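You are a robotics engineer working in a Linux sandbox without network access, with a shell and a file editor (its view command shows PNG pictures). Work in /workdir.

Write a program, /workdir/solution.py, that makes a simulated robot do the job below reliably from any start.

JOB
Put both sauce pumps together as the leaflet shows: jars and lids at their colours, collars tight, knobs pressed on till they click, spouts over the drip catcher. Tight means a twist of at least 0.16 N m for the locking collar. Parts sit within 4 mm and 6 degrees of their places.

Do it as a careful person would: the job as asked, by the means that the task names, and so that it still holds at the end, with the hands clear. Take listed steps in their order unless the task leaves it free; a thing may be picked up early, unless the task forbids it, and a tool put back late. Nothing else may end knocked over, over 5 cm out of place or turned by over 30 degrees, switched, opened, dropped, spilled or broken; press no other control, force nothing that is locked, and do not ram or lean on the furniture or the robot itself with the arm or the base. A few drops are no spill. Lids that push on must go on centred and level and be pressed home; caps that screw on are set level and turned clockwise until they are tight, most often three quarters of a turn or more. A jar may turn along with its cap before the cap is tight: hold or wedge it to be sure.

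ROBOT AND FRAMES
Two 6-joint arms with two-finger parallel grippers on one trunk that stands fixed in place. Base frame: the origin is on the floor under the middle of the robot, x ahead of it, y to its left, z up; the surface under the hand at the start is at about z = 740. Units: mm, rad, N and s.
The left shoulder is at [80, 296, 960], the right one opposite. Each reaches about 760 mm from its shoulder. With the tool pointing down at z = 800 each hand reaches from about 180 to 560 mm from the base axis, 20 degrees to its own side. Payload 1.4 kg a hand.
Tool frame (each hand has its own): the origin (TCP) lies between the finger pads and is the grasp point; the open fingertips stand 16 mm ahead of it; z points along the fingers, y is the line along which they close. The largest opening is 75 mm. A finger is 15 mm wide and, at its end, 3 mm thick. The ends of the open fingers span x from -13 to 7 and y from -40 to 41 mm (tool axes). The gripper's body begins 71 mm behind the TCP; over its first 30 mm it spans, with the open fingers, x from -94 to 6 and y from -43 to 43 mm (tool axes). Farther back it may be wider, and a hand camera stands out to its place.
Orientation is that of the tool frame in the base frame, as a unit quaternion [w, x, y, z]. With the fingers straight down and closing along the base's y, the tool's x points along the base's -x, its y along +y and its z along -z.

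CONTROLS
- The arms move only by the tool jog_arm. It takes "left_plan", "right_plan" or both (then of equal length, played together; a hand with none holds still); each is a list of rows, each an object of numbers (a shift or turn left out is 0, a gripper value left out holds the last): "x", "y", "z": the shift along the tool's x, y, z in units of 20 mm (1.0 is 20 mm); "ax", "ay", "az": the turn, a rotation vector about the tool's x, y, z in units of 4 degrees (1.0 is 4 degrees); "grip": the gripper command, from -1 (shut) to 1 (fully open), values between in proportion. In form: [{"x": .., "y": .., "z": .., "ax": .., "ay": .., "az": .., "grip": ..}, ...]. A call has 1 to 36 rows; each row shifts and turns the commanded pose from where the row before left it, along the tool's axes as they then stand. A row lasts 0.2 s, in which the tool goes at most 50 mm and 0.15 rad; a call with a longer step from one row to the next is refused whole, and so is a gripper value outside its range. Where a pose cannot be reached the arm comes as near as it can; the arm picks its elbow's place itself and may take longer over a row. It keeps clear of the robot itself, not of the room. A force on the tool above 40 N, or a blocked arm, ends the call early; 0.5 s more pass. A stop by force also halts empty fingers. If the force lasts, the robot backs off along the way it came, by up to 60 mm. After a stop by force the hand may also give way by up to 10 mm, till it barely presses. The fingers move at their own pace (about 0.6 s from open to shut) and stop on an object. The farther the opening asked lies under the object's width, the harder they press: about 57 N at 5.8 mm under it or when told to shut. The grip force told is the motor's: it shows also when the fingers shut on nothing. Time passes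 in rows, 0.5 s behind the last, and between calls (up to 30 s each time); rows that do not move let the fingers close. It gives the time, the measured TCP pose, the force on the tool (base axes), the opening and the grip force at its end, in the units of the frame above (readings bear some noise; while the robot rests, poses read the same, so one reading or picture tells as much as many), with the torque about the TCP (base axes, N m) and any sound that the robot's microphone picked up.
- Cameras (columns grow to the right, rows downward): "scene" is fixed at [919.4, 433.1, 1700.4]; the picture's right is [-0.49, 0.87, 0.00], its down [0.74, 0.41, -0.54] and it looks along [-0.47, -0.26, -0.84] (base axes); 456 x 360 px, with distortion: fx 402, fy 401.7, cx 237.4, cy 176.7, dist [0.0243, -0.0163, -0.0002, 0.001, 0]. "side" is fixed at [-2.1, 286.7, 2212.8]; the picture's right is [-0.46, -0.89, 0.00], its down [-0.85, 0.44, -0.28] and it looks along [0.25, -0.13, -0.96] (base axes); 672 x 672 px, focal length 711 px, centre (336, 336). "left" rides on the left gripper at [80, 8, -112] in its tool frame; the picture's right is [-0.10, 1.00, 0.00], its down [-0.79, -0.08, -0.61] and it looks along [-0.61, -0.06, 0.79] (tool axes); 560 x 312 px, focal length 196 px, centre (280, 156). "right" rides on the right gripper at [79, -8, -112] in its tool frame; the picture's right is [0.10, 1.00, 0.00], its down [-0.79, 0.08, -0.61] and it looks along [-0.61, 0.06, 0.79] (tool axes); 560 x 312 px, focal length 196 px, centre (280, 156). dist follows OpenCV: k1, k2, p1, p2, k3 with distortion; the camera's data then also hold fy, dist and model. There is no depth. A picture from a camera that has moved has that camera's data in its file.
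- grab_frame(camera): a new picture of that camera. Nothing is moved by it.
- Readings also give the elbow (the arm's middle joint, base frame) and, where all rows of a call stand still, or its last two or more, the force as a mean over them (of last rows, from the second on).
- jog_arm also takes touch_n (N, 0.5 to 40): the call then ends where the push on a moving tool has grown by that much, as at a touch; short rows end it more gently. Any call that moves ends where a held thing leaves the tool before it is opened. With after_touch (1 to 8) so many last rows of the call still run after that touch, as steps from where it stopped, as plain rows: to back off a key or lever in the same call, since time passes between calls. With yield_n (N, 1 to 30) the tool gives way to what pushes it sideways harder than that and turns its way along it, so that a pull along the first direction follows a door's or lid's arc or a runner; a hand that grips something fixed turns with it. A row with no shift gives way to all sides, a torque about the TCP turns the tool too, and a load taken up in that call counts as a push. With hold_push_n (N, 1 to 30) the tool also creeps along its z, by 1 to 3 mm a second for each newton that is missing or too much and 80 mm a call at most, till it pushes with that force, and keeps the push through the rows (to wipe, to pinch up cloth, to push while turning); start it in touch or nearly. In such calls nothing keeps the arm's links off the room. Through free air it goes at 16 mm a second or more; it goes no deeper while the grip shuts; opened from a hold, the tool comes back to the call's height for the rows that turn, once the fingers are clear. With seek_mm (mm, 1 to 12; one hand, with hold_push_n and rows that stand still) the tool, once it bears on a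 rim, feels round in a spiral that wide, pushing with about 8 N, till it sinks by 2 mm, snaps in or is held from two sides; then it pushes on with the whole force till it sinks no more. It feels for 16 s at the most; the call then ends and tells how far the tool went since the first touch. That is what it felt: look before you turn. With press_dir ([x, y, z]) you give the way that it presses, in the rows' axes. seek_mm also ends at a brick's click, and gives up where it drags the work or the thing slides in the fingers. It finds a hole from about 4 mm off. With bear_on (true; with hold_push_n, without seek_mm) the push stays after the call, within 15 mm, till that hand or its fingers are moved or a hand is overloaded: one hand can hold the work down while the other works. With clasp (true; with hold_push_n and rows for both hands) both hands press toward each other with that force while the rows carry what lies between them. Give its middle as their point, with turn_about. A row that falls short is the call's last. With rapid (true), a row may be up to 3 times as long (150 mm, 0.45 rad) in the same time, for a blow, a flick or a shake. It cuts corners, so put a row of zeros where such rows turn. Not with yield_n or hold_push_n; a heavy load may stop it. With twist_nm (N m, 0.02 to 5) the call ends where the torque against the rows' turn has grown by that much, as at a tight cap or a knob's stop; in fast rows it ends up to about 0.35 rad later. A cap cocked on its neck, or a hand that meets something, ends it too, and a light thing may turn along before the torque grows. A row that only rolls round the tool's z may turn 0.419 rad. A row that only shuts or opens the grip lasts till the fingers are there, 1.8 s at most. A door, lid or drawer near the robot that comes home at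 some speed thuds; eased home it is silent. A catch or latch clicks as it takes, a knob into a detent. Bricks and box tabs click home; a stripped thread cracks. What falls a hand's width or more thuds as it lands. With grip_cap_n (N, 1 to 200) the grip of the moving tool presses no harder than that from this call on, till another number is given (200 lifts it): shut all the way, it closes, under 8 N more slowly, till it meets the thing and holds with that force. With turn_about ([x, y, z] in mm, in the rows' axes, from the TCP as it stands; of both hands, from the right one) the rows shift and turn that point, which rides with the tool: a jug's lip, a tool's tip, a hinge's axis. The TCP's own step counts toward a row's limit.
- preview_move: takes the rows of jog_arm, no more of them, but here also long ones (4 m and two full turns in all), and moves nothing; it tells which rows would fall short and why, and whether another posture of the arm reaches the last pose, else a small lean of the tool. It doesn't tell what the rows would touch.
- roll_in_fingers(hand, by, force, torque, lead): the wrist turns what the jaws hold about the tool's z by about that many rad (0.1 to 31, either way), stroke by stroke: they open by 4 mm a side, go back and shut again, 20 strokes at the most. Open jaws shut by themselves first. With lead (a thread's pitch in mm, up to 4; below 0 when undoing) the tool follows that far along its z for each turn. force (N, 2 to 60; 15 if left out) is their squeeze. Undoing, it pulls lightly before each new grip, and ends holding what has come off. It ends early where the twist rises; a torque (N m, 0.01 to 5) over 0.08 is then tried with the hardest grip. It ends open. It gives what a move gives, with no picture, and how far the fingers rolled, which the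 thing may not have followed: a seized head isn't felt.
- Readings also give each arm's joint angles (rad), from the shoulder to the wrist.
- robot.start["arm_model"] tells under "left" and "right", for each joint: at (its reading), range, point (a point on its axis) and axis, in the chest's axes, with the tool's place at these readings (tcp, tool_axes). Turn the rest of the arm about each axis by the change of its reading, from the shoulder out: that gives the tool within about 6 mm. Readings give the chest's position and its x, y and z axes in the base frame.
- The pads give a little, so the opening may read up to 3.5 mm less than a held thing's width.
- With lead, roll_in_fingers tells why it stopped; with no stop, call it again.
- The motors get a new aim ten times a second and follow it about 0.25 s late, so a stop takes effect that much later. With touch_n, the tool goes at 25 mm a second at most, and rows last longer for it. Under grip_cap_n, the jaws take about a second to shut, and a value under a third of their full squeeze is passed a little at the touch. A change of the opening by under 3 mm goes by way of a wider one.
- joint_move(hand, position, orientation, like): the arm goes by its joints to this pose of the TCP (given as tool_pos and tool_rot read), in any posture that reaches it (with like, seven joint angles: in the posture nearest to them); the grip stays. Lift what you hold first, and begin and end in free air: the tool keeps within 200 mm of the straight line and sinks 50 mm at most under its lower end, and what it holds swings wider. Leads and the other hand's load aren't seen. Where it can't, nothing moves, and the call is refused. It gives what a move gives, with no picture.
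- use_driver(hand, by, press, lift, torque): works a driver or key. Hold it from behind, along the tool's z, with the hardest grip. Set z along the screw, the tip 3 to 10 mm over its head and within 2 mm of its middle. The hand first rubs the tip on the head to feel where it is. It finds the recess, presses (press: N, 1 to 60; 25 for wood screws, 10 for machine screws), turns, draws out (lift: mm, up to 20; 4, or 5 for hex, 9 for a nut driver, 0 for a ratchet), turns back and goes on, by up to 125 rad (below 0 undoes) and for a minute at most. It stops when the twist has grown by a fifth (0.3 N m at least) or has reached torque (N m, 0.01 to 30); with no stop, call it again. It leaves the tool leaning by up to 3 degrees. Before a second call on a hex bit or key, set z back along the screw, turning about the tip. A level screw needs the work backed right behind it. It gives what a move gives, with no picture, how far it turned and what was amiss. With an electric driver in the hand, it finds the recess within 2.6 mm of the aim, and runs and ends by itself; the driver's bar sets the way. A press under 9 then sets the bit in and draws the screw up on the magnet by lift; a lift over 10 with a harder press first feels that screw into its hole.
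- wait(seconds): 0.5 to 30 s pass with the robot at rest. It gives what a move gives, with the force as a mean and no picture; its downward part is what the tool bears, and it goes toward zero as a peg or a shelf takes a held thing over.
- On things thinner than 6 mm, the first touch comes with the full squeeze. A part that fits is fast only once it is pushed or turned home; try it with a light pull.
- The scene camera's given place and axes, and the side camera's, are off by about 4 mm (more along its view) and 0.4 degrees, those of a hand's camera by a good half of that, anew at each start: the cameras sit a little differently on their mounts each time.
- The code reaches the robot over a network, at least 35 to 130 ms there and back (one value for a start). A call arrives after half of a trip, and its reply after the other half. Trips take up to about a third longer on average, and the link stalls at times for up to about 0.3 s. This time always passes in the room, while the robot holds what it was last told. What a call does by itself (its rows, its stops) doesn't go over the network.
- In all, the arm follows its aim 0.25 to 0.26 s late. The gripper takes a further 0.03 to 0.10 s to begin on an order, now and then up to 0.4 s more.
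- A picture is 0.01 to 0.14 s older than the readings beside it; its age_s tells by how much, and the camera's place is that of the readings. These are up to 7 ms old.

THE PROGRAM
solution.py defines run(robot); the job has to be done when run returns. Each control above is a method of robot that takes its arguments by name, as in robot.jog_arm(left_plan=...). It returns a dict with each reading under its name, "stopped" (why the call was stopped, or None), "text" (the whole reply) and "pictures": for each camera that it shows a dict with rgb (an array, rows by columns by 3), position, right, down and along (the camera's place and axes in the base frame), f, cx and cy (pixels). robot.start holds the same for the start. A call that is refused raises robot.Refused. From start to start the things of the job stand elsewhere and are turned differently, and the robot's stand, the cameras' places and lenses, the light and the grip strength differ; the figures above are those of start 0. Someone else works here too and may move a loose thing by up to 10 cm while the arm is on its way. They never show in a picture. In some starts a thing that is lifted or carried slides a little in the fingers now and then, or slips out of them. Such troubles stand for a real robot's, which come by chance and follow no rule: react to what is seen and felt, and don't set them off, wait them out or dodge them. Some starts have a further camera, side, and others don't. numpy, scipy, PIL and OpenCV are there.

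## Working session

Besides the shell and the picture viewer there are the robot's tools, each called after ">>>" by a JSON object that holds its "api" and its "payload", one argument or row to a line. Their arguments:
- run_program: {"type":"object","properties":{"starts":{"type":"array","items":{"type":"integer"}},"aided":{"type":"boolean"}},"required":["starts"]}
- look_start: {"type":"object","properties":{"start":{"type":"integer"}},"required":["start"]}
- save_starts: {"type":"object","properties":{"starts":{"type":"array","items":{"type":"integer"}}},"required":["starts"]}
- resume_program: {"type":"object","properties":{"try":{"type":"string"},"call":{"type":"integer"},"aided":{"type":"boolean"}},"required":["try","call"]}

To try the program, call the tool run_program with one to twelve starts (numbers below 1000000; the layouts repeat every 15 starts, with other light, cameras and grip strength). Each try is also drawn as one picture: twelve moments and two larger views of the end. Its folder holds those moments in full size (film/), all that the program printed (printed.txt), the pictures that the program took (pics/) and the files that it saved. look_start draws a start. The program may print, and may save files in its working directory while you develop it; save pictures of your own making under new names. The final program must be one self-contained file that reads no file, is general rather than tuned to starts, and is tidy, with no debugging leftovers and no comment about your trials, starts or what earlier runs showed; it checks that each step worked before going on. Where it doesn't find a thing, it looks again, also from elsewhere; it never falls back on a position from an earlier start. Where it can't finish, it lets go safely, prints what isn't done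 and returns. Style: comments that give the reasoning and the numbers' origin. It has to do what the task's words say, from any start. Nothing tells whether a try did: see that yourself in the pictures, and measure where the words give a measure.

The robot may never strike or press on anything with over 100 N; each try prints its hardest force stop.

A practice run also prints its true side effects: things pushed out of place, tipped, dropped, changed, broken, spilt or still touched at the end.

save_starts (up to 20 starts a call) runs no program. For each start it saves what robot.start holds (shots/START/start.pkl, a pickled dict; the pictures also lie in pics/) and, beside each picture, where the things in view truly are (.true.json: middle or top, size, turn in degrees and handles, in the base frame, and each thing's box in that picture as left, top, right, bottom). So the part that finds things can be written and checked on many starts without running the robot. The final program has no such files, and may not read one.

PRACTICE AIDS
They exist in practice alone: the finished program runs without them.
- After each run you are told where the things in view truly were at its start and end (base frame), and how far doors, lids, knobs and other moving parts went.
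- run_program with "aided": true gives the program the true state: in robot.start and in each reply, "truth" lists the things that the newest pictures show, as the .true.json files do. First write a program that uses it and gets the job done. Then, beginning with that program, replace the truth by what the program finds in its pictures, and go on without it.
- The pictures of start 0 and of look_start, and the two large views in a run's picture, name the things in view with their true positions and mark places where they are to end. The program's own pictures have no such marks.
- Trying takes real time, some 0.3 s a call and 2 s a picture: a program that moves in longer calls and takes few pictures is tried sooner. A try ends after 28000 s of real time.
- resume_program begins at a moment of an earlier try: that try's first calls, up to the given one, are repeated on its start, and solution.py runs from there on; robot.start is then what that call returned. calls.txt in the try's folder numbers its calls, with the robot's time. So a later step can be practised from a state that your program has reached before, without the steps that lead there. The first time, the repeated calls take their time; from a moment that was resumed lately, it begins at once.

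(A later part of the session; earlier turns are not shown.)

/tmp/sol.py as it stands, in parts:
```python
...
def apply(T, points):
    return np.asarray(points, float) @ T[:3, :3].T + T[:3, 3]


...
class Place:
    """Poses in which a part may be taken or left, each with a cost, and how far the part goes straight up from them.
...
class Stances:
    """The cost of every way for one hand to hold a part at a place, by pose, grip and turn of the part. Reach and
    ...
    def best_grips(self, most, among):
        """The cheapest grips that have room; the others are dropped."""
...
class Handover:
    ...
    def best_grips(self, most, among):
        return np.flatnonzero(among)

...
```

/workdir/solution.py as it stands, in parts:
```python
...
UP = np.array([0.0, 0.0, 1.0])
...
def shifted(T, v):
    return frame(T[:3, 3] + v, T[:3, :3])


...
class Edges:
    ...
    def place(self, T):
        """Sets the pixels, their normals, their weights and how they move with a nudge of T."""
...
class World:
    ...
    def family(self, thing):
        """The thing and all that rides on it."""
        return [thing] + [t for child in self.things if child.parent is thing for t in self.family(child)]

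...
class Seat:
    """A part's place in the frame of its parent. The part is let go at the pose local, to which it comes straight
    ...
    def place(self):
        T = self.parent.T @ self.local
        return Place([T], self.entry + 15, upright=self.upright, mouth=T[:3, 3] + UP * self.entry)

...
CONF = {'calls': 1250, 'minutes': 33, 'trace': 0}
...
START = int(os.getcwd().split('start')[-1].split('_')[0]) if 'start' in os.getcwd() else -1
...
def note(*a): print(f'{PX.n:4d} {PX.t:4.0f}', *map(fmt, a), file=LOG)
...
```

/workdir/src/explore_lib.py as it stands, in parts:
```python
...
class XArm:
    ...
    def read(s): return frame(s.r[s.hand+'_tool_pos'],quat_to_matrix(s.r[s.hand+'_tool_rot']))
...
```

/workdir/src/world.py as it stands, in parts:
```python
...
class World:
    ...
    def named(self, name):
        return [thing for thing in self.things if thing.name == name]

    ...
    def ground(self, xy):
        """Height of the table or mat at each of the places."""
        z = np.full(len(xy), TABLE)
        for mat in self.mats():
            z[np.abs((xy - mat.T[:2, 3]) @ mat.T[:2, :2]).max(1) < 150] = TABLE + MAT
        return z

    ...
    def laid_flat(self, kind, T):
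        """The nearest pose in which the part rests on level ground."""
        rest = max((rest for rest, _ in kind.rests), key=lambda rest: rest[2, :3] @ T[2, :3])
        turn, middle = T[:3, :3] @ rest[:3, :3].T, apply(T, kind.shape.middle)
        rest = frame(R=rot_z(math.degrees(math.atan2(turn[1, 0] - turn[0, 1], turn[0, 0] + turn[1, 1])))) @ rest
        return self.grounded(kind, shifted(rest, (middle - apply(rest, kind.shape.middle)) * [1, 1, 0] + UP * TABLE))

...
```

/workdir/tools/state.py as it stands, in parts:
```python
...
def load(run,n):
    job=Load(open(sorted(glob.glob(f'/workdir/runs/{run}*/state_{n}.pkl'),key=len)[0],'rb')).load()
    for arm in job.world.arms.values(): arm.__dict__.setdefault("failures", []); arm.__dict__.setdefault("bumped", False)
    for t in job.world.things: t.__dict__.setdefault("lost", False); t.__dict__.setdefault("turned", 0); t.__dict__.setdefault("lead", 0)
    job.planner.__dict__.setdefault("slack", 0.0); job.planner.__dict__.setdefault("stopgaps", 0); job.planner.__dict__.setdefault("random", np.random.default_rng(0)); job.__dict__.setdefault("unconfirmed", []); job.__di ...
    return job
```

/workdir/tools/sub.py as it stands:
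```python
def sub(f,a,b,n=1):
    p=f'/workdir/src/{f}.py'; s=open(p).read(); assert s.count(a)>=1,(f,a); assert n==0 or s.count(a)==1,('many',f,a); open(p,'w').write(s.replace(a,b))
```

```bash
cd /workdir; grep -E 'LEG spout|TROUB|FOUND|MARK 1[78]' runs/040_start73/log.txt runs/039_start58/log.txt | cut -c1-200 | tail -42; cat tools/dbg.py
```

```text
runs/040_start73/log.txt:  40   62 FOUND in 36 missing [] loose redjar(327,420)t0 yellowjar(288,637)t0 redlid(270,295)t0 yellowlid(413,295)t0 stand(296,118)t0 catcher(183,489)t11 body(484,436)t0 body(
runs/040_start73/log.txt: 625 1078 MARK 17 cpu 101
runs/040_start73/log.txt: 625 1078 LEG spout [ 522.8 -146.6  750.1] right False False 6.60 10.80
runs/040_start73/log.txt: 640 1109 MARK 17 cpu 113
runs/040_start73/log.txt: 640 1109 LEG spout [ 274.3 -109.9  757.8] left False True 4.00 10.80
runs/040_start73/log.txt: 684 1169 MARK 18 cpu 116
runs/040_start73/log.txt: 684 1169 TROUBLE no way was found to move the spout
runs/040_start73/log.txt: 684 1169 MARK 18 cpu 160
runs/040_start73/log.txt: 723 1254 FOUND in 28 missing [] loose stand(296,116)t0 spout(484,-321)t98
runs/040_start73/log.txt: 723 1254 MARK 18 cpu 189
runs/040_start73/log.txt: 723 1254 LEG spout [ 490.6 -276.   752.9] right False False 7.30 11.80
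runs/039_start58/log.txt:  40   59 FOUND in 29 missing [] loose redjar(332,422)t0 yellowjar(296,639)t0 redlid(273,296)t0 yellowlid(421,290)t0 stand(298,119)t0 catcher(188,489)t9 body(493,436)t1 body(6
runs/039_start58/log.txt:  68  132 TROUBLE the red jar lies otherwise than planned for
runs/039_start58/log.txt: 161  270 TROUBLE the red lid lies otherwise than planned for
runs/039_start58/log.txt: 618 1050 MARK 17 cpu 92
runs/039_start58/log.txt: 618 1050 LEG spout [ 530.2 -150.1  750.1] right False False 6.80 10.80
runs/039_start58/log.txt: 636 1082 MARK 17 cpu 103
runs/039_start58/log.txt: 636 1082 LEG spout [ 344.1 -189.2  758.7] left False True 4.60 10.80
runs/039_start58/log.txt: 676 1133 MARK 18 cpu 105
runs/039_start58/log.txt: 676 1133 TROUBLE no way was found to move the spout
runs/039_start58/log.txt: 676 1133 MARK 18 cpu 131
runs/039_start58/log.txt: 715 1211 FOUND in 18 missing [] loose stand(304,117)t1 spout(487,-323)t99
runs/039_start58/log.txt: 715 1211 MARK 18 cpu 150
runs/039_start58/log.txt: 715 1211 LEG spout [ 495.6 -278.1  753.3] right False True 7.30 10.80
from state import *
import sys
job=load(sys.argv[1],int(sys.argv[2])); w=job.world; P=job.planner
name,colour,parent=job.to_do()[0]
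for t in w.things:
    if not t.parent and t.name not in FIXED: print(t.name, apply(t.T,t.shape.middle), 'z-axis', t.T[:3,2].round(2).tolist(), 'x', t.T[:3,0].round(2).tolist()) if t.name==name or len(sys.argv)>3 else None
seat=seat_for(name,parent,w.red_side*(1 if colour=='red' else -1))
part=min([t for t in w.named(name) if not t.parent],key=lambda t:np.linalg.norm((t.T-parent.T@seat.local)[:2,3]))
start,goal=Place([part.T],part.rise),seat.place()
print('goal',goal.poses[0][:3,3],'rise',part.rise)
for hand in SIDE:
    a,b=Stances(P,hand,part,start,True),Stances(P,hand,part,goal,False)
    print(hand,'grips',len(a.grips.tools),'reach first',np.isfinite(a.best).sum(),'last',np.isfinite(b.best).sum(),'both',np.isfinite(a.best+b.best).sum(), 'with room',len(a.best_grips(60,True)),len(b.best_grips(60,True)))
t=time.time(); leg=P.leg(part,start,goal); print(leg and (leg.hand,leg.final,bool(leg.onward),leg.cost,leg.goal[:3,3]),time.time()-t)
```

```bash
cd /workdir/tools; cat > t3.py <<'EOF'
from state import *
for run,n in (('040_start73',684),('040_start73',723),('039_start58',676)):
    job=load(run,n); w=job.world; P=job.planner
    part=[t for t in w.named('spout') if not t.parent][0]
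    p=apply(part.T,part.kind.cloud)
    print(run,n,'lost',part.lost,'lowest',p[:,2].min().round(1),'tilt',part.T[2,:3].round(2), 'inlet',part.T[:3,3],'corner',apply(part.T,(0,0,62)),'nozzle',apply(part.T,(0,-65,55)),'ground',w.ground(apply(part.T,np.array([(0,0,0),(0,0,62),(0,-65,55)]))[:,:2]))
    F=w.laid_flat(part.kind,part.T); print('   flat',F[:3,3],F[2,:3].round(2),apply(F,part.kind.cloud)[:,2].min())
    for T in (part.T,F):
      for P.slack in (0,4):
        part.T=T; start=Place([T],part.rise)
        a=Stances(P,'right',part,start,True); print('   slack',P.slack,'reach',np.isfinite(a.best).sum(),'room',len(a.best_grips(60,True)))
EOF
python3 t3.py
```

```text
040_start73 684 lost True lowest 735.3 tilt [-1.  -0.  -0.1] inlet [ 494.3 -275.2  749.6] corner [ 524.4 -328.7  740.8] nozzle [ 464.5 -354.7  743.7] ground [748. 740. 740.]
   flat [ 494.1 -275.1  751.4] [-1.   0.  -0.1] 740.0
   slack 0 reach 143 room 0
   slack 4 reach 143 room 0
   slack 0 reach 331 room 60
   slack 4 reach 331 room 60
040_start73 723 lost False lowest 737.4 tilt [-1.   0.  -0.1] inlet [ 490.6 -276.   752.9] corner [ 524.9 -326.9  744.2] nozzle [ 467.  -357.4  744. ] ground [748. 740. 740.]
   flat [ 490.5 -275.8  751.5] [-1.   0.  -0.1] 740.0636604774536
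   slack 0 reach 115 room 12
   slack 4 reach 115 room 12
   slack 0 reach 201 room 60
   slack 4 reach 201 room 60
039_start58 676 lost True lowest 735.3 tilt [-1.  -0.  -0.2] inlet [ 496.7 -279.4  751.4] corner [ 529.8 -330.7  740.8] nozzle [ 471.7 -360.4  744. ] ground [748. 740. 740.]
   flat [ 496.4 -279.2  751.5] [-1.   0.  -0.1] 740.0636604774536
   slack 0 reach 81 room 0
   slack 4 reach 81 room 0
   slack 0 reach 213 room 60
   slack 4 reach 213 room 60
```

```bash
cd /workdir/tools; python3 - <<'EOF'
from sub import sub
sub('skills', """        leg = self.planner.leg(thing, Place([thing.T], thing.rise), seat and seat.place())
""", """        cloud = apply(thing.T, thing.kind.cloud)  # a fit from afar may have it sunk into the ground, where no grip would do
        thing.T = shifted(thing.T, UP * max(self.world.ground(cloud[:, :2]).min() - cloud[:, 2].min(), 0))
        leg = self.planner.leg(thing, Place([thing.T], thing.rise), seat and seat.place())
""")
sub('dev', """def run(robot):
    global PX""", """_holds, FORCED = Seat.holds, []
def holds(self, thing):
    if thing.name == 'spout' and START in CONF.get('reseat', []) and len(FORCED) < 4:
        FORCED.append(1); return False
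    return _holds(self, thing)
Seat.holds = holds
def run(robot):
    global PX""")
sub('dev', """    import resource
""", """    try: note('YAWS', ' '.join(f'{t.name} {math.degrees(math.atan2(t.T[1,0],t.T[0,0])):.1f}' for t in job.world.family(job.world.named('stand')[0]) if not t.kind.round))
    except Exception: pass
    import resource
""")
EOF
cd ..; cat build.py; ./build.py final; wc solution.py; python3 -m pyflakes solution.py 2>&1 | head; which pylint flake8 ruff; python3 -c "import ast;ast.parse(open('solution.py').read())"; head -30 solution.py
```

```text
#!/usr/bin/env python3
"""build.py final | build.py key=value ... (dev build; values are json)"""
import sys,json,re
src=''.join(open(f'/workdir/src/{f}.py').read() for f in open('/workdir/src/ORDER').read().split())
if sys.argv[1:]==['final']:
    src=''.join(l for l in src.splitlines(True) if not re.match(r'\s*(note|mark|trace)\(',l))
else:
    conf={k:json.loads(v) for k,v in (a.split('=',1) for a in sys.argv[1:])}
    src="import os\nos.environ['OMP_NUM_THREADS']=os.environ['OPENBLAS_NUM_THREADS']='1'\n"+src+open('/workdir/src/dev.py').read().replace('CONF = {}','CONF = '+repr(conf))
compile(src,'solution.py','exec'); open('/workdir/solution.py','w').write(src); print(len(src.splitlines()),'lines')
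2823 lines
  2823  19699 151090 solution.py
python3.13: No module named pyflakes
import itertools
import math
import numpy as np
import cv2

UP = np.array([0.0, 0.0, 1.0])


def unit(v):
    v = np.asarray(v, float)
    return v / np.linalg.norm(v)


def rot(vector):
    """Rotation matrix of a rotation vector (rad)."""
    return cv2.Rodrigues(np.asarray(vector, float).reshape(3))[0]


def rotvec(R):
    """Rotation vector (rad) of a rotation matrix."""
    w = np.array([R[2, 1] - R[1, 2], R[0, 2] - R[2, 0], R[1, 0] - R[0, 1]]) / 2
    s = np.linalg.norm(w)
    if s < 1e-3 and np.trace(R) > 1:
        return w
    return cv2.Rodrigues(np.ascontiguousarray(R))[0].ravel()


def rot_x(deg):
    return rot([math.radians(deg), 0, 0])
which: no pylint in (/usr/local/sbin:/usr/local/bin:/usr/sbin:/usr/bin:/sbin:/bin)
which: no flake8 in (/usr/local/sbin:/usr/local/bin:/usr/sbin:/usr/bin:/sbin:/bin)
which: no ruff in (/usr/local/sbin:/usr/local/bin:/usr/sbin:/usr/bin:/sbin:/bin)
```

```bash
cd /workdir; ./build.py calls=1600 minutes=58 trace=0 'reseat=[76,84]'; free -m | head -2
```

```text
2964 lines
               total        used        free      shared  buff/cache   available
Mem:            3984         416        3472          13         351        3567
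```

>>> {"api": "run_program", "payload": {
  "starts": [76,77,78,79,81,82,84,85,88,89]
}}

```text
start 76: the program ran to its end; ended at 1122 s after 691 calls; force stops 0; side effects: none; picture: runs/041_start76/film.png
truly, at the start (base frame, mm): pump stand middle [558.0, 174.0, 766.0], turned -89.0 degrees; drip catcher middle [377.0, 505.0, 757.0], turned -90.0 degrees; red sauce jar middle [489.0, 528.0, 790.0], turned -19.0 degrees; pump body middle [620.0, 633.0, 797.0], turned 38.0 degrees; red jar lid middle [420.0, 345.0, 764.0], turned -90.0 degrees; valve ball middle [365.0, 114.0, 747.0], turned -93.0 degrees; pump spring middle [360.0, 152.0, 762.0], turned -72.0 degrees; pump plunger middle [600.0, -5.0, 792.0], turned -90.0 degrees; pump spout middle [566.0, -183.0, 756.0], turned 14.0 degrees; yellow sauce jar middle [485.0, 676.0, 782.0], turned 142.0 degrees; pump body middle [671.0, 499.0, 796.0], turned -4.0 degrees; yellow jar lid middle [563.0, 345.0, 764.0], turned -90.0 degrees; valve ball middle [467.0, -23.0, 755.0], turned -2.0 degrees; pump spring middle [495.0, -90.0, 770.0], turned 102.0 degrees; pump plunger middle [600.0, -75.0, 792.0], turned -90.0 degrees; pump spout middle [617.0, -327.0, 748.0], turned 175.0 degrees
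truly, at the end (base frame, mm): pump stand middle [400.0, 165.0, 766.0], turned -87.0 degrees; drip catcher middle [341.0, 160.0, 756.0], turned -87.0 degrees; red sauce jar middle [429.0, 216.0, 790.0], turned -88.0 degrees; pump body middle [434.0, 117.0, 804.0], turned -88.0 degrees; red jar lid middle [429.0, 216.0, 837.0], turned -89.0 degrees; pump spring middle [449.0, 217.0, 800.0], turned -3.0 degrees; pump plunger middle [450.0, 217.0, 867.0], turned -58.0 degrees; pump spout middle [369.0, 215.0, 853.0], turned -88.0 degrees; yellow sauce jar middle [434.0, 116.0, 790.0], turned 92.0 degrees; pump body middle [429.0, 217.0, 804.0], turned -89.0 degrees; yellow jar lid middle [434.0, 117.0, 837.0], turned -89.0 degrees; pump spring middle [454.0, 118.0, 800.0], turned -178.0 degrees; pump plunger middle [455.0, 118.0, 867.0], turned -80.0 degrees; pump spout middle [374.0, 114.0, 853.0], turned -87.0 degrees; locking collar middle [449.0, 217.0, 852.0], turned -24.0 degrees; pump knob middle [450.0, 217.0, 913.0], turned 20.0 degrees

start 77: the program ran to its end; ended at 1173 s after 680 calls; force stops 0; side effects: none; picture: runs/041_start77/film.png
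truly, at the start (base frame, mm): pump stand middle [432.0, 181.0, 766.0], turned -87.0 degrees; drip catcher middle [277.0, 505.0, 757.0], turned -90.0 degrees; red sauce jar middle [365.0, 505.0, 790.0], turned -162.0 degrees; pump body middle [490.0, 655.0, 792.0], turned -79.0 degrees; red jar lid middle [320.0, 345.0, 764.0], turned -90.0 degrees; valve ball middle [325.0, -314.0, 747.0], turned 97.0 degrees; pump spring middle [245.0, 73.0, 750.0], turned -7.0 degrees; pump plunger middle [500.0, -5.0, 792.0], turned -90.0 degrees; pump spout middle [661.0, -211.0, 748.0], turned -14.0 degrees; yellow sauce jar middle [334.0, 685.0, 782.0], turned -6.0 degrees; pump body middle [609.0, 469.0, 792.0], turned -20.0 degrees; yellow jar lid middle [463.0, 345.0, 764.0], turned -90.0 degrees; valve ball middle [280.0, 85.0, 747.0], turned 26.0 degrees; pump spring middle [302.0, 62.0, 750.0], turned -176.0 degrees; pump plunger middle [500.0, -75.0, 792.0], turned -90.0 degrees; pump spout middle [580.0, -342.0, 748.0], turned 50.0 degrees
truly, at the end (base frame, mm): pump stand middle [383.0, 142.0, 766.0], turned -84.0 degrees; drip catcher middle [323.0, 135.0, 756.0], turned -85.0 degrees; red sauce jar middle [409.0, 194.0, 790.0], turned -85.0 degrees; pump body middle [418.0, 94.0, 804.0], turned -85.0 degrees; red jar lid middle [408.0, 194.0, 837.0], turned -87.0 degrees; valve ball middle [437.0, 95.0, 767.0], turned 43.0 degrees; pump spring middle [428.0, 196.0, 800.0], turned -99.0 degrees; pump plunger middle [428.0, 196.0, 867.0], turned -36.0 degrees; pump spout middle [348.0, 189.0, 853.0], turned -85.0 degrees; yellow sauce jar middle [418.0, 95.0, 790.0], turned -85.0 degrees; pump body middle [409.0, 194.0, 804.0], turned -86.0 degrees; yellow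 jar lid middle [418.0, 94.0, 837.0], turned -85.0 degrees; valve ball middle [428.0, 195.0, 767.0], turned 35.0 degrees; pump spring middle [438.0, 96.0, 800.0], turned -172.0 degrees; pump plunger middle [438.0, 96.0, 867.0], turned -36.0 degrees; pump spout middle [357.0, 90.0, 853.0], turned -86.0 degrees

start 78: the program ran to its end; ended at 1278 s after 767 calls; force stops 0; side effects: none; picture: runs/041_start78/film.png
truly, at the start (base frame, mm): pump stand middle [488.0, 107.0, 766.0], turned -97.0 degrees; drip catcher middle [336.0, 548.0, 757.0], turned 91.0 degrees; red sauce jar middle [427.0, 420.0, 790.0], turned -90.0 degrees; pump body middle [676.0, 631.0, 792.0], turned 41.0 degrees; red jar lid middle [370.0, 295.0, 764.0], turned -90.0 degrees; valve ball middle [505.0, -38.0, 755.0], turned 101.0 degrees; pump spring middle [349.0, 199.0, 762.0], turned 138.0 degrees; pump plunger middle [550.0, -55.0, 792.0], turned -90.0 degrees; pump spout middle [498.0, -176.0, 756.0], turned -173.0 degrees; yellow sauce jar middle [485.0, 603.0, 782.0], turned -107.0 degrees; pump body middle [611.0, 434.0, 798.0], turned 124.0 degrees; yellow jar lid middle [513.0, 295.0, 764.0], turned -90.0 degrees; valve ball middle [280.0, 23.0, 747.0], turned 148.0 degrees; pump spring middle [314.0, 147.0, 762.0], turned -35.0 degrees; pump plunger middle [550.0, -125.0, 792.0], turned -90.0 degrees; pump spout middle [583.0, -277.0, 752.0], turned 122.0 degrees
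truly, at the end (base frame, mm): pump stand middle [361.0, 97.0, 766.0], turned -94.0 degrees; drip catcher middle [302.0, 99.0, 756.0], turned -94.0 degrees; red sauce jar middle [396.0, 145.0, 790.0], turned -95.0 degrees; pump body middle [391.0, 45.0, 804.0], turned -94.0 degrees; red jar lid middle [396.0, 144.0, 837.0], turned -95.0 degrees; pump spring middle [418.0, 143.0, 800.0], turned 31.0 degrees; pump plunger middle [417.0, 144.0, 867.0], turned -6.0 degrees; pump spout middle [337.0, 149.0, 853.0], turned -94.0 degrees; yellow sauce jar middle [390.0, 45.0, 790.0], turned -94.0 degrees; pump body middle [397.0, 145.0, 804.0], turned -95.0 degrees; yellow jar lid middle [391.0, 46.0, 837.0], turned -94.0 degrees; valve ball middle [412.0, 44.0, 767.0], turned -165.0 degrees; pump spring middle [412.0, 44.0, 800.0], turned -154.0 degrees; pump plunger middle [411.0, 44.0, 867.0], turned -121.0 degrees; pump spout middle [331.0, 49.0, 853.0], turned -94.0 degrees; locking collar middle [417.0, 143.0, 852.0], turned -130.0 degrees

start 79: the program ran to its end; ended at 1627 s after 1018 calls; force stops 0; side effects: none; picture: runs/041_start79/film.png
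truly, at the start (base frame, mm): pump stand middle [521.0, 51.0, 766.0], turned -175.0 degrees; drip catcher middle [377.0, 405.0, 757.0], turned -90.0 degrees; red sauce jar middle [477.0, 333.0, 790.0], turned 104.0 degrees; pump body middle [704.0, 566.0, 792.0], turned 158.0 degrees; red jar lid middle [420.0, 245.0, 764.0], turned -90.0 degrees; valve ball middle [504.0, -297.0, 755.0], turned -96.0 degrees; pump spring middle [505.0, -157.0, 770.0], turned -100.0 degrees; pump plunger middle [600.0, -105.0, 792.0], turned -90.0 degrees; pump spout middle [577.0, -265.0, 782.0], turned -90.0 degrees; yellow sauce jar middle [521.0, 507.0, 790.0], turned 123.0 degrees; pump body middle [634.0, 367.0, 800.0], turned -172.0 degrees; yellow jar lid middle [563.0, 245.0, 764.0], turned -90.0 degrees; valve ball middle [356.0, -212.0, 755.0], turned 100.0 degrees; pump spring middle [313.0, -245.0, 762.0], turned 88.0 degrees; pump plunger middle [600.0, -175.0, 792.0], turned -90.0 degrees; pump spout middle [643.0, -308.0, 752.0], turned 158.0 degrees
truly, at the end (base frame, mm): pump stand middle [405.0, 84.0, 766.0], turned -172.0 degrees; drip catcher middle [396.0, 143.0, 756.0], turned -173.0 degrees; red sauce jar middle [459.0, 59.0, 790.0], turned 7.0 degrees; pump body middle [360.0, 47.0, 804.0], turned -173.0 degrees; red jar lid middle [460.0, 59.0, 837.0], turned -174.0 degrees; pump spring middle [462.0, 39.0, 800.0], turned 5.0 degrees; pump plunger middle [462.0, 40.0, 867.0], turned -103.0 degrees; pump spout middle [453.0, 119.0, 853.0], turned -175.0 degrees; yellow sauce jar middle [360.0, 46.0, 790.0], turned 7.0 degrees; pump body middle [459.0, 59.0, 804.0], turned -174.0 degrees; yellow jar lid middle [361.0, 46.0, 837.0], turned -173.0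 degrees; valve ball middle [462.0, 39.0, 767.0], turned 65.0 degrees; pump spring middle [363.0, 27.0, 800.0], turned 35.0 degrees; pump plunger middle [363.0, 27.0, 867.0], turned -124.0 degrees; pump spout middle [354.0, 107.0, 853.0], turned -175.0 degrees; locking collar middle [462.0, 39.0, 852.0], turned -42.0 degrees

start 81: the program ran to its end; ended at 1176 s after 669 calls; force stops 0; side effects: none; picture: runs/041_start81/film.png
truly, at the start (base frame, mm): pump stand middle [402.0, 169.0, 766.0], turned -90.0 degrees; drip catcher middle [261.0, 534.0, 757.0], turned -95.0 degrees; red sauce jar middle [358.0, 491.0, 790.0], turned -95.0 degrees; pump body middle [486.0, 605.0, 800.0], turned -23.0 degrees; red jar lid middle [291.0, 371.0, 764.0], turned -95.0 degrees; valve ball middle [491.0, -247.0, 755.0], turned -66.0 degrees; pump spring middle [451.0, -105.0, 770.0], turned 59.0 degrees; pump plunger middle [500.0, -5.0, 792.0], turned -90.0 degrees; pump spout middle [561.0, -181.0, 752.0], turned -167.0 degrees; yellow sauce jar middle [365.0, 583.0, 790.0], turned -95.0 degrees; pump body middle [497.0, 485.0, 800.0], turned 167.0 degrees; yellow jar lid middle [433.0, 360.0, 764.0], turned -95.0 degrees; valve ball middle [426.0, -11.0, 755.0], turned -84.0 degrees; pump spring middle [212.0, -165.0, 762.0], turned -80.0 degrees; pump plunger middle [500.0, -75.0, 792.0], turned -90.0 degrees; pump spout middle [406.0, -314.0, 748.0], turned -55.0 degrees
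truly, at the end (base frame, mm): pump stand middle [362.0, 138.0, 766.0], turned -88.0 degrees; drip catcher middle [303.0, 134.0, 756.0], turned -88.0 degrees; red sauce jar middle [391.0, 189.0, 790.0], turned -89.0 degrees; pump body middle [394.0, 89.0, 804.0], turned -89.0 degrees; red jar lid middle [391.0, 188.0, 837.0], turned -88.0 degrees; pump spring middle [410.0, 189.0, 800.0], turned 90.0 degrees; pump plunger middle [410.0, 189.0, 867.0], turned 62.0 degrees; pump spout middle [330.0, 187.0, 853.0], turned -88.0 degrees; yellow sauce jar middle [395.0, 89.0, 790.0], turned -89.0 degrees; pump body middle [390.0, 189.0, 804.0], turned -88.0 degrees; yellow jar lid middle [394.0, 88.0, 837.0], turned -88.0 degrees; valve ball middle [410.0, 188.0, 767.0], turned 119.0 degrees; pump spring middle [415.0, 90.0, 800.0], turned 173.0 degrees; pump plunger middle [414.0, 90.0, 867.0], turned 1.0 degrees; pump spout middle [334.0, 88.0, 853.0], turned -89.0 degrees; locking collar middle [410.0, 189.0, 852.0], turned 161.0 degrees

start 82: the program ran to its end; ended at 1588 s after 885 calls; force stops 0; side effects: none; picture: runs/041_start82/film.png
truly, at the start (base frame, mm): pump stand middle [437.0, 67.0, 766.0], turned -93.0 degrees; drip catcher middle [256.0, 412.0, 757.0], turned -103.0 degrees; red sauce jar middle [384.0, 382.0, 790.0], turned -93.0 degrees; pump body middle [506.0, 412.0, 800.0], turned -170.0 degrees; red jar lid middle [321.0, 260.0, 764.0], turned -93.0 degrees; valve ball middle [502.0, -63.0, 747.0], turned 16.0 degrees; pump spring middle [230.0, -296.0, 762.0], turned 163.0 degrees; pump plunger middle [500.0, -105.0, 792.0], turned -90.0 degrees; pump spout middle [557.0, -296.0, 756.0], turned -69.0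 degrees; yellow sauce jar middle [423.0, 547.0, 782.0], turned 95.0 degrees; pump body middle [596.0, 355.0, 792.0], turned -152.0 degrees; yellow jar lid middle [464.0, 253.0, 764.0], turned -93.0 degrees; valve ball middle [486.0, -415.0, 747.0], turned -9.0 degrees; pump spring middle [268.0, -410.0, 750.0], turned -4.0 degrees; pump plunger middle [500.0, -175.0, 792.0], turned -90.0 degrees; pump spout middle [616.0, -403.0, 748.0], turned -115.0 degrees
truly, at the end (base frame, mm): pump stand middle [356.0, 89.0, 766.0], turned -92.0 degrees; drip catcher middle [297.0, 90.0, 756.0], turned 88.0 degrees; red sauce jar middle [388.0, 137.0, 790.0], turned -92.0 degrees; pump body middle [388.0, 136.0, 804.0], turned -92.0 degrees; red jar lid middle [388.0, 137.0, 837.0], turned -91.0 degrees; valve ball middle [408.0, 136.0, 767.0], turned -6.0 degrees; pump spring middle [408.0, 135.0, 800.0], turned 175.0 degrees; pump plunger middle [408.0, 136.0, 867.0], turned -103.0 degrees; pump spout middle [328.0, 139.0, 853.0], turned -93.0 degrees; yellow sauce jar middle [385.0, 38.0, 790.0], turned 88.0 degrees; pump body middle [387.0, 36.0, 806.0], turned -92.0 degrees; yellow jar lid middle [389.0, 34.0, 838.0], turned -92.0 degrees; pump spring middle [407.0, 36.0, 802.0], turned 33.0 degrees; pump plunger middle [409.0, 34.0, 869.0], turned 161.0 degrees; pump spout middle [328.0, 36.0, 857.0], turned -92.0 degrees; locking collar middle [408.0, 136.0, 852.0], turned 134.0 degrees

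start 84: the program ran to its end; ended at 1102 s after 667 calls; force stops 0; side effects: none; picture: runs/041_start84/film.png
truly, at the start (base frame, mm): pump stand middle [383.0, 66.0, 766.0], turned -87.0 degrees; drip catcher middle [313.0, 415.0, 757.0], turned 97.0 degrees; red sauce jar middle [405.0, 383.0, 790.0], turned -175.0 degrees; pump body middle [562.0, 472.0, 800.0], turned 167.0 degrees; red jar lid middle [363.0, 282.0, 764.0], turned -86.0 degrees; valve ball middle [527.0, 3.0, 747.0], turned -145.0 degrees; pump spring middle [579.0, 122.0, 762.0], turned 27.0 degrees; pump plunger middle [550.0, -105.0, 792.0], turned -90.0 degrees; pump spout middle [519.0, -240.0, 756.0], turned -116.0 degrees; yellow sauce jar middle [382.0, 586.0, 787.0], turned 10.0 degrees; pump body middle [701.0, 387.0, 792.0], turned -169.0 degrees; yellow jar lid middle [506.0, 292.0, 764.0], turned -86.0 degrees; valve ball middle [678.0, -222.0, 747.0], turned -173.0 degrees; pump spring middle [552.0, -58.0, 762.0], turned 155.0 degrees; pump plunger middle [550.0, -175.0, 792.0], turned -90.0 degrees; pump spout middle [471.0, -360.0, 752.0], turned 170.0 degrees
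truly, at the end (base frame, mm): pump stand middle [357.0, 106.0, 766.0], turned -90.0 degrees; drip catcher middle [298.0, 104.0, 756.0], turned 90.0 degrees; red sauce jar middle [389.0, 156.0, 790.0], turned -90.0 degrees; pump body middle [390.0, 157.0, 804.0], turned -90.0 degrees; red jar lid middle [389.0, 157.0, 837.0], turned -90.0 degrees; valve ball middle [410.0, 157.0, 767.0], turned 10.0 degrees; pump spring middle [410.0, 157.0, 800.0], turned 154.0 degrees; pump plunger middle [410.0, 157.0, 867.0], turned -104.0 degrees; pump spout middle [329.0, 156.0, 853.0], turned -89.0 degrees; yellow sauce jar middle [389.0, 56.0, 790.0], turned -91.0 degrees; pump body middle [389.0, 55.0, 804.0], turned -91.0 degrees; yellow jar lid middle [388.0, 56.0, 837.0], turned -91.0 degrees; valve ball middle [408.0, 54.0, 767.0], turned 107.0 degrees; pump spring middle [409.0, 54.0, 800.0], turned -62.0 degrees; pump plunger middle [410.0, 55.0, 867.0], turned -60.0 degrees; pump spout middle [329.0, 54.0, 853.0], turned -89.0 degrees

start 85: the program ran to its end; ended at 1377 s after 827 calls; force stops 0; side effects: none; picture: runs/041_start85/film.png
truly, at the start (base frame, mm): pump stand middle [497.0, 76.0, 766.0], turned -90.0 degrees; drip catcher middle [298.0, 396.0, 757.0], turned -94.0 degrees; red sauce jar middle [400.0, 371.0, 790.0], turned 94.0 degrees; pump body middle [662.0, 373.0, 792.0], turned -134.0 degrees; red jar lid middle [370.0, 245.0, 764.0], turned -90.0 degrees; valve ball middle [337.0, -259.0, 755.0], turned 154.0 degrees; pump spring middle [419.0, -147.0, 770.0], turned -91.0 degrees; pump plunger middle [555.0, -102.0, 792.0], turned -90.0 degrees; pump spout middle [504.0, -276.0, 756.0], turned -72.0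 degrees; yellow sauce jar middle [534.0, 554.0, 782.0], turned -103.0 degrees; pump body middle [539.0, 370.0, 800.0], turned -90.0 degrees; yellow jar lid middle [513.0, 245.0, 764.0], turned -90.0 degrees; valve ball middle [523.0, -219.0, 755.0], turned -137.0 degrees; pump spring middle [358.0, 117.0, 762.0], turned -3.0 degrees; pump plunger middle [555.0, -172.0, 792.0], turned -90.0 degrees; pump spout middle [472.0, -463.0, 748.0], turned -7.0 degrees
truly, at the end (base frame, mm): pump stand middle [353.0, 94.0, 766.0], turned -91.0 degrees; drip catcher middle [291.0, 94.0, 756.0], turned -91.0 degrees; red sauce jar middle [385.0, 144.0, 790.0], turned 88.0 degrees; pump body middle [385.0, 45.0, 804.0], turned -90.0 degrees; red jar lid middle [385.0, 144.0, 837.0], turned -92.0 degrees; valve ball middle [406.0, 45.0, 767.0], turned -132.0 degrees; pump spring middle [405.0, 143.0, 800.0], turned -3.0 degrees; pump plunger middle [406.0, 143.0, 867.0], turned -100.0 degrees; pump spout middle [325.0, 144.0, 853.0], turned -91.0 degrees; yellow sauce jar middle [385.0, 45.0, 790.0], turned -91.0 degrees; pump body middle [386.0, 143.0, 804.0], turned -92.0 degrees; yellow jar lid middle [386.0, 45.0, 837.0], turned -90.0 degrees; valve ball middle [406.0, 142.0, 767.0], turned 8.0 degrees; pump spring middle [406.0, 45.0, 800.0], turned -178.0 degrees; pump plunger middle [405.0, 45.0, 867.0], turned -67.0 degrees; pump spout middle [325.0, 45.0, 853.0], turned -91.0 degrees

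start 88: the program ran to its end; ended at 1138 s after 676 calls; force stops 0; side effects: none; picture: runs/041_start88/film.png
truly, at the start (base frame, mm): pump stand middle [296.0, 118.0, 766.0], turned -18.0 degrees; drip catcher middle [183.0, 488.0, 755.0], turned 87.0 degrees; red sauce jar middle [327.0, 420.0, 790.0], turned -90.0 degrees; pump body middle [606.0, 552.0, 792.0], turned 152.0 degrees; red jar lid middle [270.0, 295.0, 764.0], turned -90.0 degrees; valve ball middle [174.0, -32.0, 747.0], turned -65.0 degrees; pump spring middle [220.0, -382.0, 762.0], turned 52.0 degrees; pump plunger middle [450.0, -55.0, 792.0], turned -90.0 degrees; pump spout middle [505.0, -190.0, 754.0], turned 164.0 degrees; yellow sauce jar middle [288.0, 636.0, 782.0], turned -71.0 degrees; pump body middle [484.0, 437.0, 800.0], turned 152.0 degrees; yellow jar lid middle [413.0, 295.0, 764.0], turned -90.0 degrees; valve ball middle [266.0, -60.0, 755.0], turned -174.0 degrees; pump spring middle [498.0, 159.0, 762.0], turned -12.0 degrees; pump plunger middle [450.0, -125.0, 792.0], turned -90.0 degrees; pump spout middle [483.0, -320.0, 750.0], turned 121.0 degrees
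truly, at the end (base frame, mm): pump stand middle [296.0, 118.0, 766.0], turned -18.0 degrees; drip catcher middle [276.0, 61.0, 756.0], turned -19.0 degrees; red sauce jar middle [258.0, 163.0, 790.0], turned 161.0 degrees; pump body middle [353.0, 131.0, 804.0], turned -19.0 degrees; red jar lid middle [259.0, 163.0, 837.0], turned -20.0 degrees; valve ball middle [265.0, 182.0, 767.0], turned -86.0 degrees; pump spring middle [359.0, 150.0, 800.0], turned -69.0 degrees; pump plunger middle [266.0, 183.0, 867.0], turned -11.0 degrees; pump spout middle [238.0, 107.0, 853.0], turned -20.0 degrees; yellow sauce jar middle [354.0, 132.0, 790.0], turned 161.0 degrees; pump body middle [259.0, 164.0, 804.0], turned -20.0 degrees; yellow jar lid middle [354.0, 131.0, 837.0], turned -20.0 degrees; valve ball middle [360.0, 149.0, 767.0], turned -135.0 degrees; pump spring middle [266.0, 183.0, 800.0], turned -111.0 degrees; pump plunger middle [360.0, 150.0, 867.0], turned -5.0 degrees; pump spout middle [334.0, 73.0, 853.0], turned -18.0 degrees

start 89: the program ran to its end; ended at 1217 s after 746 calls; force stops 0; side effects: none; picture: runs/041_start89/film.png
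truly, at the start (base frame, mm): pump stand middle [459.0, 123.0, 766.0], turned -84.0 degrees; drip catcher middle [258.0, 501.0, 757.0], turned -92.0 degrees; red sauce jar middle [388.0, 441.0, 790.0], turned -1.0 degrees; pump body middle [496.0, 558.0, 800.0], turned -178.0 degrees; red jar lid middle [296.0, 340.0, 764.0], turned -92.0 degrees; valve ball middle [231.0, 261.0, 747.0], turned -51.0 degrees; pump spring middle [257.0, -115.0, 770.0], turned 116.0 degrees; pump plunger middle [500.0, -55.0, 792.0], turned -90.0 degrees; pump spout middle [438.0, -174.0, 756.0], turned -116.0 degrees; yellow sauce jar middle [360.0, 555.0, 790.0], turned -92.0 degrees; pump body middle [504.0, 448.0, 800.0], turned -101.0 degrees; yellow jar lid middle [439.0, 335.0, 764.0], turned -92.0 degrees; valve ball middle [447.0, -301.0, 755.0], turned 63.0 degrees; pump spring middle [348.0, 8.0, 750.0], turned -179.0 degrees; pump plunger middle [500.0, -125.0, 792.0], turned -90.0 degrees; pump spout middle [609.0, -323.0, 748.0], turned 43.0 degrees
truly, at the end (base frame, mm): pump stand middle [348.0, 91.0, 766.0], turned -83.0 degrees; drip catcher middle [289.0, 83.0, 756.0], turned -83.0 degrees; red sauce jar middle [374.0, 144.0, 790.0], turned -84.0 degrees; pump body middle [384.0, 45.0, 804.0], turned -85.0 degrees; red jar lid middle [375.0, 143.0, 837.0], turned -84.0 degrees; pump spring middle [395.0, 145.0, 800.0], turned 172.0 degrees; pump plunger middle [395.0, 146.0, 867.0], turned -14.0 degrees; pump spout middle [315.0, 136.0, 853.0], turned -82.0 degrees; yellow sauce jar middle [385.0, 45.0, 790.0], turned -84.0 degrees; pump body middle [375.0, 143.0, 804.0], turned -84.0 degrees; yellow jar lid middle [384.0, 45.0, 837.0], turned -84.0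 degrees; pump plunger middle [405.0, 47.0, 867.0], turned 4.0 degrees; pump spout middle [324.0, 40.0, 853.0], turned -85.0 degrees; locking collar middle [395.0, 145.0, 852.0], turned 80.0 degrees; pump knob middle [395.0, 146.0, 913.0], turned -58.0 degrees; locking collar middle [404.0, 47.0, 852.0], turned -160.0 degrees
```

```bash
cd /workdir; for s in 76 77 78 79 81 82 84 85 88 89; do echo "== $s $(cat runs/041_start$s/printed.txt | head -3) snaps $(grep -c "HEARD.*snap" runs/041_start$s/log.txt) $(grep END runs/041_start$s/log.txt | cut -c10-)"; grep -E 'TROUB|SLID' runs/041_start$s/log.txt | grep -v SLID | cut -c1-130; grep -B1 -A0 -E ' turned (9|10|11)[0-9][0-9]' runs/041_start$s/log.txt | grep -E 'tighten' | cut -c1-40 | tr '\n' ';'; echo; grep YAWS runs/041_start$s/log.txt | cut -c16-; done
```

```text
== 76  snaps 2  END cpu 111 MB 388
 652 1056 TROUBLE the spout does not sit right 
 474  743 tighten 0.55 1.30 31.10; 564  929 tighten 0.57 -1.44 32.50;
stand -86.9 red jar -87.0 body -88.7 red lid -88.7 spout -88.7 yellow jar -88.9 body -88.4 yellow lid -89.0 spout -88.3 catcher -86.9
== 77  snaps 2  END cpu 130 MB 521
 267  411 TROUBLE the ball has shifted in the fingers 
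 457  768 tighten 0.42 -0.13 30.80; 541  954 tighten 0.42 -0.28 31.30;
stand -85.3 red jar -87.0 body -87.5 red lid -87.7 spout -88.3 yellow jar -85.0 body -85.6 yellow lid -86.5 spout -85.8 catcher -85.3
== 78  snaps 2  END cpu 128 MB 647
 507  792 tighten 0.61 1.35 31.00; 587  962 tighten 0.51 -0.76 31.10;
stand -93.0 red jar -94.4 body -94.6 red lid -94.2 spout -95.6 yellow jar -93.9 body -93.2 yellow lid -93.8 spout -94.7 catcher -92.8
== 79  snaps 2  END cpu 246 MB 528
 357  527 TROUBLE no way was found to move the collar 
 396  582 TROUBLE no way was found to move the collar 
 435  641 TROUBLE no way was found to move the collar 
 472  705 TROUBLE no way was found to move the collar 
 509  768 TROUBLE no way was found to move the collar 
 544  837 TROUBLE no way was found to move the collar 
 895 1444 TROUBLE the spout was lost from sight 
 729 1158 tighten 0.66 1.22 34.90; 822 1338 tighten 0.34 -2.02 34.60; 836 1357 tighten 0.43 0.02 33.70;
stand -172.2 red jar -172.9 body -172.8 red lid -174.0 spout -173.5 yellow jar -173.8 body -173.6 yellow lid -173.3 spout -174.2 catcher -172.3
== 81  snaps 2  END cpu 119 MB 399
  75  153 TROUBLE the red jar was lost from sight 
 441  758 tighten 0.30 0.57 34.00; 455  775 tighten 0.53 1.72 33.90; 542  969 tighten 0.48 -0.13 34.20;
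stand -88.9 yellow jar -89.7 body -88.9 yellow lid -88.9 spout -88.8 catcher -88.9 red jar -87.9 body -88.4 red lid -89.2 spout -88.1
== 82  snaps 2  END cpu 177 MB 545
 397  683 TROUBLE the plunger would not go in 
 404  692 TROUBLE the plunger was lost from sight 
 466  813 TROUBLE the plunger lies otherwise than planned for 
 496  873 TROUBLE the collar was lost from sight 
 771 1410 TROUBLE the right arm was stopped: out of reach 
 626 1126 tighten 0.58 0.64 32.30; 716 1329 tighten 0.29 -0.42 32.40; 726 1342 tighten 0.42 1.15 31.80;
stand -91.9 red jar -92.4 body -92.6 red lid -92.4 spout -94.4 yellow jar -91.7 body -92.0 yellow lid -92.0 spout -92.5 catcher -92.0
== 84  snaps 2  END cpu 164 MB 618
 609  994 TROUBLE the spout does not sit right 
 440  692 tighten 0.54 0.84 35.10; 523  868 tighten 0.48 -0.25 35.30;
stand -90.3 red jar -90.9 body -91.2 red lid -91.0 spout -91.2 yellow jar -90.9 body -91.3 yellow lid -91.5 spout -91.2 catcher -90.4
== 85  snaps 2  END cpu 153 MB 630
 107  191 TROUBLE the red jar was lost from sight 
 418  643 TROUBLE the plunger does not sit right 
 422  652 TROUBLE the plunger lies otherwise than planned for 
 425  659 TROUBLE the plunger lies otherwise than planned for 
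 525  864 tighten 0.45 -0.25 27.90; 610 1047 tighten 0.32 0.26 27.10; 628 1069 tighten 0.45 1.21 29.60;
stand -91.5 yellow jar -92.0 body -91.8 yellow lid -91.2 spout -93.3 catcher -91.6 red jar -92.7 body -93.1 red lid -93.4 spout -93.0
== 88  snaps 2  END cpu 125 MB 391
 525  901 TROUBLE the knob was lost from sight 
 434  715 tighten 0.47 -0.63 30.40; 518  892 tighten 0.45 -0.13 31.70;
stand -18.5 red jar -18.5 body -19.8 red lid -20.0 spout -21.6 yellow jar -20.3 body -19.6 yellow lid -20.3 spout -19.4 catcher -19.2
== 89  snaps 2  END cpu 163 MB 391
 608 1014 TROUBLE the collar does not get tight 
 464  761 tighten 0.51 -0.08 35.50; 550  950 tighten 0.28 0.26 33.30; 569  972 tighten 0.32 1.15 34.70; 587  991 tighten 0.14 1.14 33.90; 604 1009 tighten 0.28 1.15 32.70; 620 1027 tighten 0.41 1.29 34.40;
stand -83.2 red jar -84.3 body -84.5 red lid -84.6 spout -83.2 yellow jar -84.8 body -84.5 yellow lid -84.6 spout -84.8 catcher -83.1
```

View /workdir/runs/041_start82/film.png

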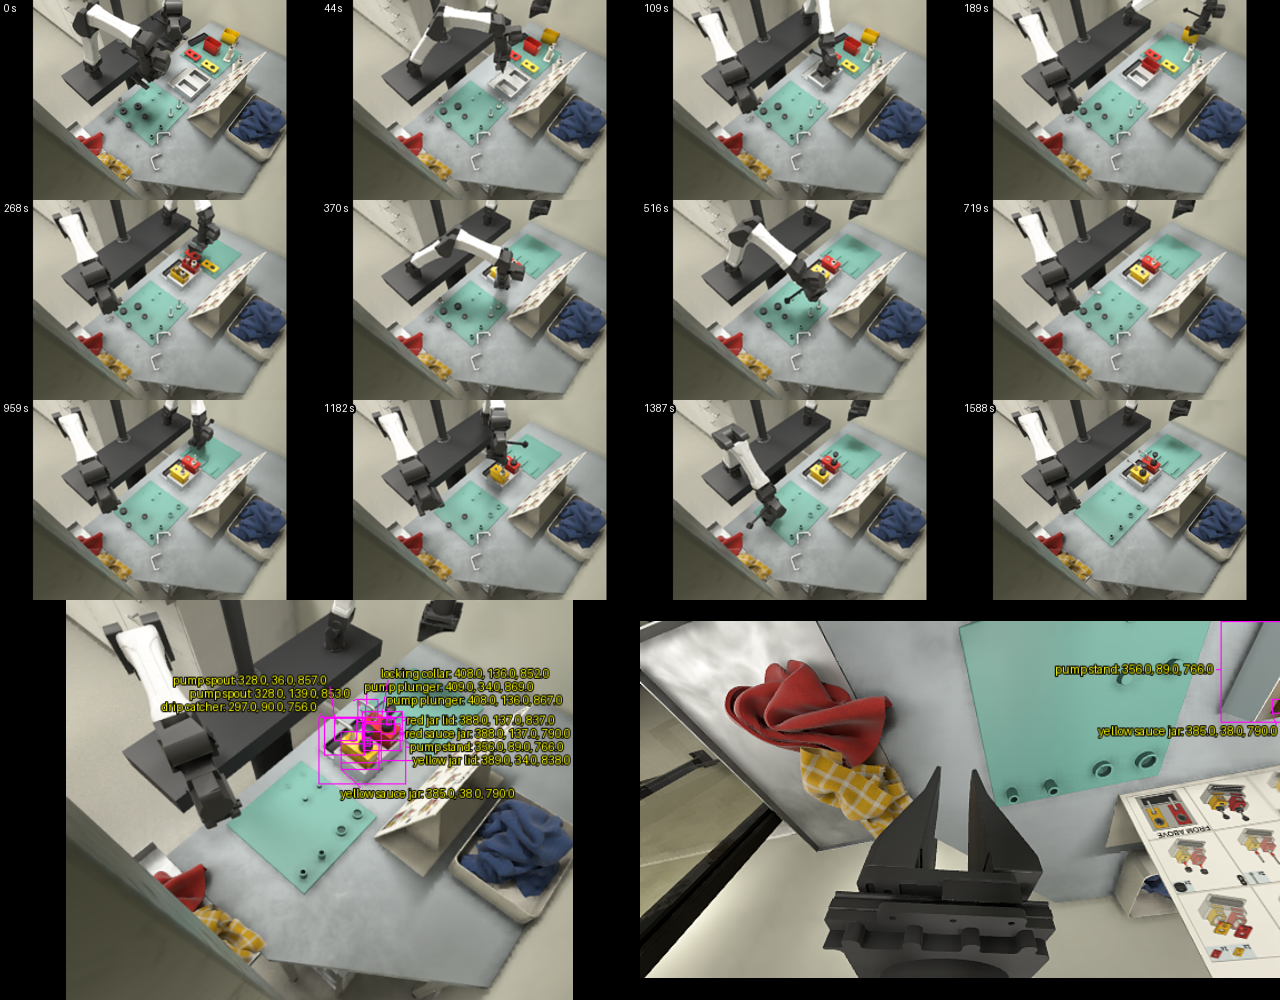

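```bash
cd /workdir; grep -E 'LEG|TROUB|SITS|<<|regrip|GLINT' runs/041_start82/log.txt | cut -c1-150 | sed -n '5,200p' | awk '!/regrip/ || (++n%4==1)' | head -90
```

```text
  93  174 LEG yellow jar [415.  549.5 740.2] left True False 0.00 53.40
 117  206 SITS 0.63 358.20 [-0.9  1.1 -0.7][ 0.2  0.1 -0.2]
 117  206 LEG body [498.  413.3 748.2] left True False 0.30 29.60
 139  236 SITS 0.73 228.27 [-0.4  0.7  1.2][0.2 0.2 0.1]
 139  236 LEG body [588.2 357.  740.2] left True False 1.30 29.60
 159  264 SITS 0.68 209.24 [-0.9  0.5  0. ][ 0.3  0.  -0.8]
 159  264 LEG red lid [312.7 261.1 759.7] left True False 1.00 56
 179  289 SITS 0.80 189.20 [-0.2  1.3 -1.7][ 0.4  0.3 -0.2]
 179  289 LEG yellow lid [455.9 254.  759.3] left True False 1.30 56
 199  314 SITS 0.78 183.93 [ 0.2  0.8 -0.6][-0.1 -0.   0.1]
 199  314 LEG ball [493.8 -61.1 746.6] left True False 1.30 13.80
 217  337    << jog_arm {'heard': 'thud'}
 220  340 GLINT 3.32 [  0.4  17.  261. ]
 220  340 LEG ball [ 479.9 -415.8  746.8] right True False 0.30 13.80
 239  365    << jog_arm {'heard': 'thud'}
 242  370 GLINT 2.85 [  3.4  22.3 261.3]
 242  370 LEG spring [ 222.4 -295.8  763.2] right True False 1.60 20.20
 289  471 LEG spring [ 261.  -410.4  750.3] right True False 2.90 20.20
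 313  510 LEG plunger [ 493.1 -103.7  748. ] right True False 1.20 9.80
 335  540 SITS 0.55 67.28 [ 0.1  0.2 -0.3][ 0.2 -0.2 -0. ]
 335  540 LEG plunger [ 493.2 -174.4  748. ] right True False 0.40 9.80
 397  683 TROUBLE the plunger would not go in 
 404  692 TROUBLE the plunger was lost from sight 
 443  745 LEG plunger [ 272.4 -186.5  757.6] left False False 6.40 9.80
 463  805 LEG plunger [427.3 390.1 759.6] left True False 3.00 9.80
 466  813 TROUBLE the plunger lies otherwise than planned for 
 466  813 LEG plunger [427.6 388.  758.3] left True False 2.50 9.80
 491  862 SITS 0.45 73.80 [-0.   0.1  1.6][-0.5  0.3 -0. ]
 491  862 LEG collar [ 320.8 -256.3  748.6] right False False 2.40 39.60
 496  873 TROUBLE the collar was lost from sight 
 535  924 LEG collar [ 318.8 -170.   748.3] left False False 2.30 39.60
 553  965 LEG collar [300.1 380.  748.1] left True False 0.20 39.60
 574  995 regrip [ 1.8 -0.9  2.7] 25 collar [-0.9 20.4 95.3]
 596 1057 regrip [ 0.1 -0.2 -1.4] 25 collar [-0.4 20.  91.9]
 614 1114    << jog_arm {'stopped': 'stopped in row 12 (left hand): the torque grew by the amount asked'}
 628 1128 LEG collar [ 282.4 -330.6  748.4] right False False 2.70 39.60
 647 1155 LEG collar [ 297.5 -101.3  748.1] left True False 0.40 39.60
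 674 1210 regrip [ 0.1 -1.6  0.9] 34 collar [-1.1 20.6 94.8]
 695 1288 regrip [-1.6 -0.   0.4] 33 collar [-0.1 21.  90.4]
 704 1316    << jog_arm {'stopped': 'stopped in row 16 (left hand): the torque grew by the amount asked'}
 721 1337    << jog_arm {'stopped': 'stopped in row 3 (left hand): the torque grew by the amount asked'}
 728 1345 LEG knob [ 397.3 -278.1  748. ] right True False 1.20 30.40
 747 1372    << jog_arm {'heard': 'snap'}
 750 1376 LEG knob [ 369.6 -376.6  745.6] right True False 0.20 30.40
 771 1410    << jog_arm {'right hand out of reach, approached as far as the arm can': 'row 1 (row 1: joint 4 at its end (1 is at the shoulder); short 
 771 1410 TROUBLE the right arm was stopped: out of reach 
 778 1423 LEG knob [ 266.  -340.4  748. ] right True False 0.40 30.40
 793 1444    << jog_arm {'heard': 'snap'}
 797 1449 LEG spout [ 552.3 -344.3  747.2] right False False 7.20 11.80
 813 1481 LEG spout [ 358.7 -343.2  761.1] right False True 3.90 10.80
 846 1532 SITS 0.57 186.87 [-0.  -0.2 -1.9][ 0.5  0.  -1.7]
 846 1532 LEG spout [ 596.3 -358.7  753.3] right False True 4.40 10.80
 884 1585 SITS 0.68 214.72 [0.1 0.1 2.3][ 1.9  0.3 -0.5]
```

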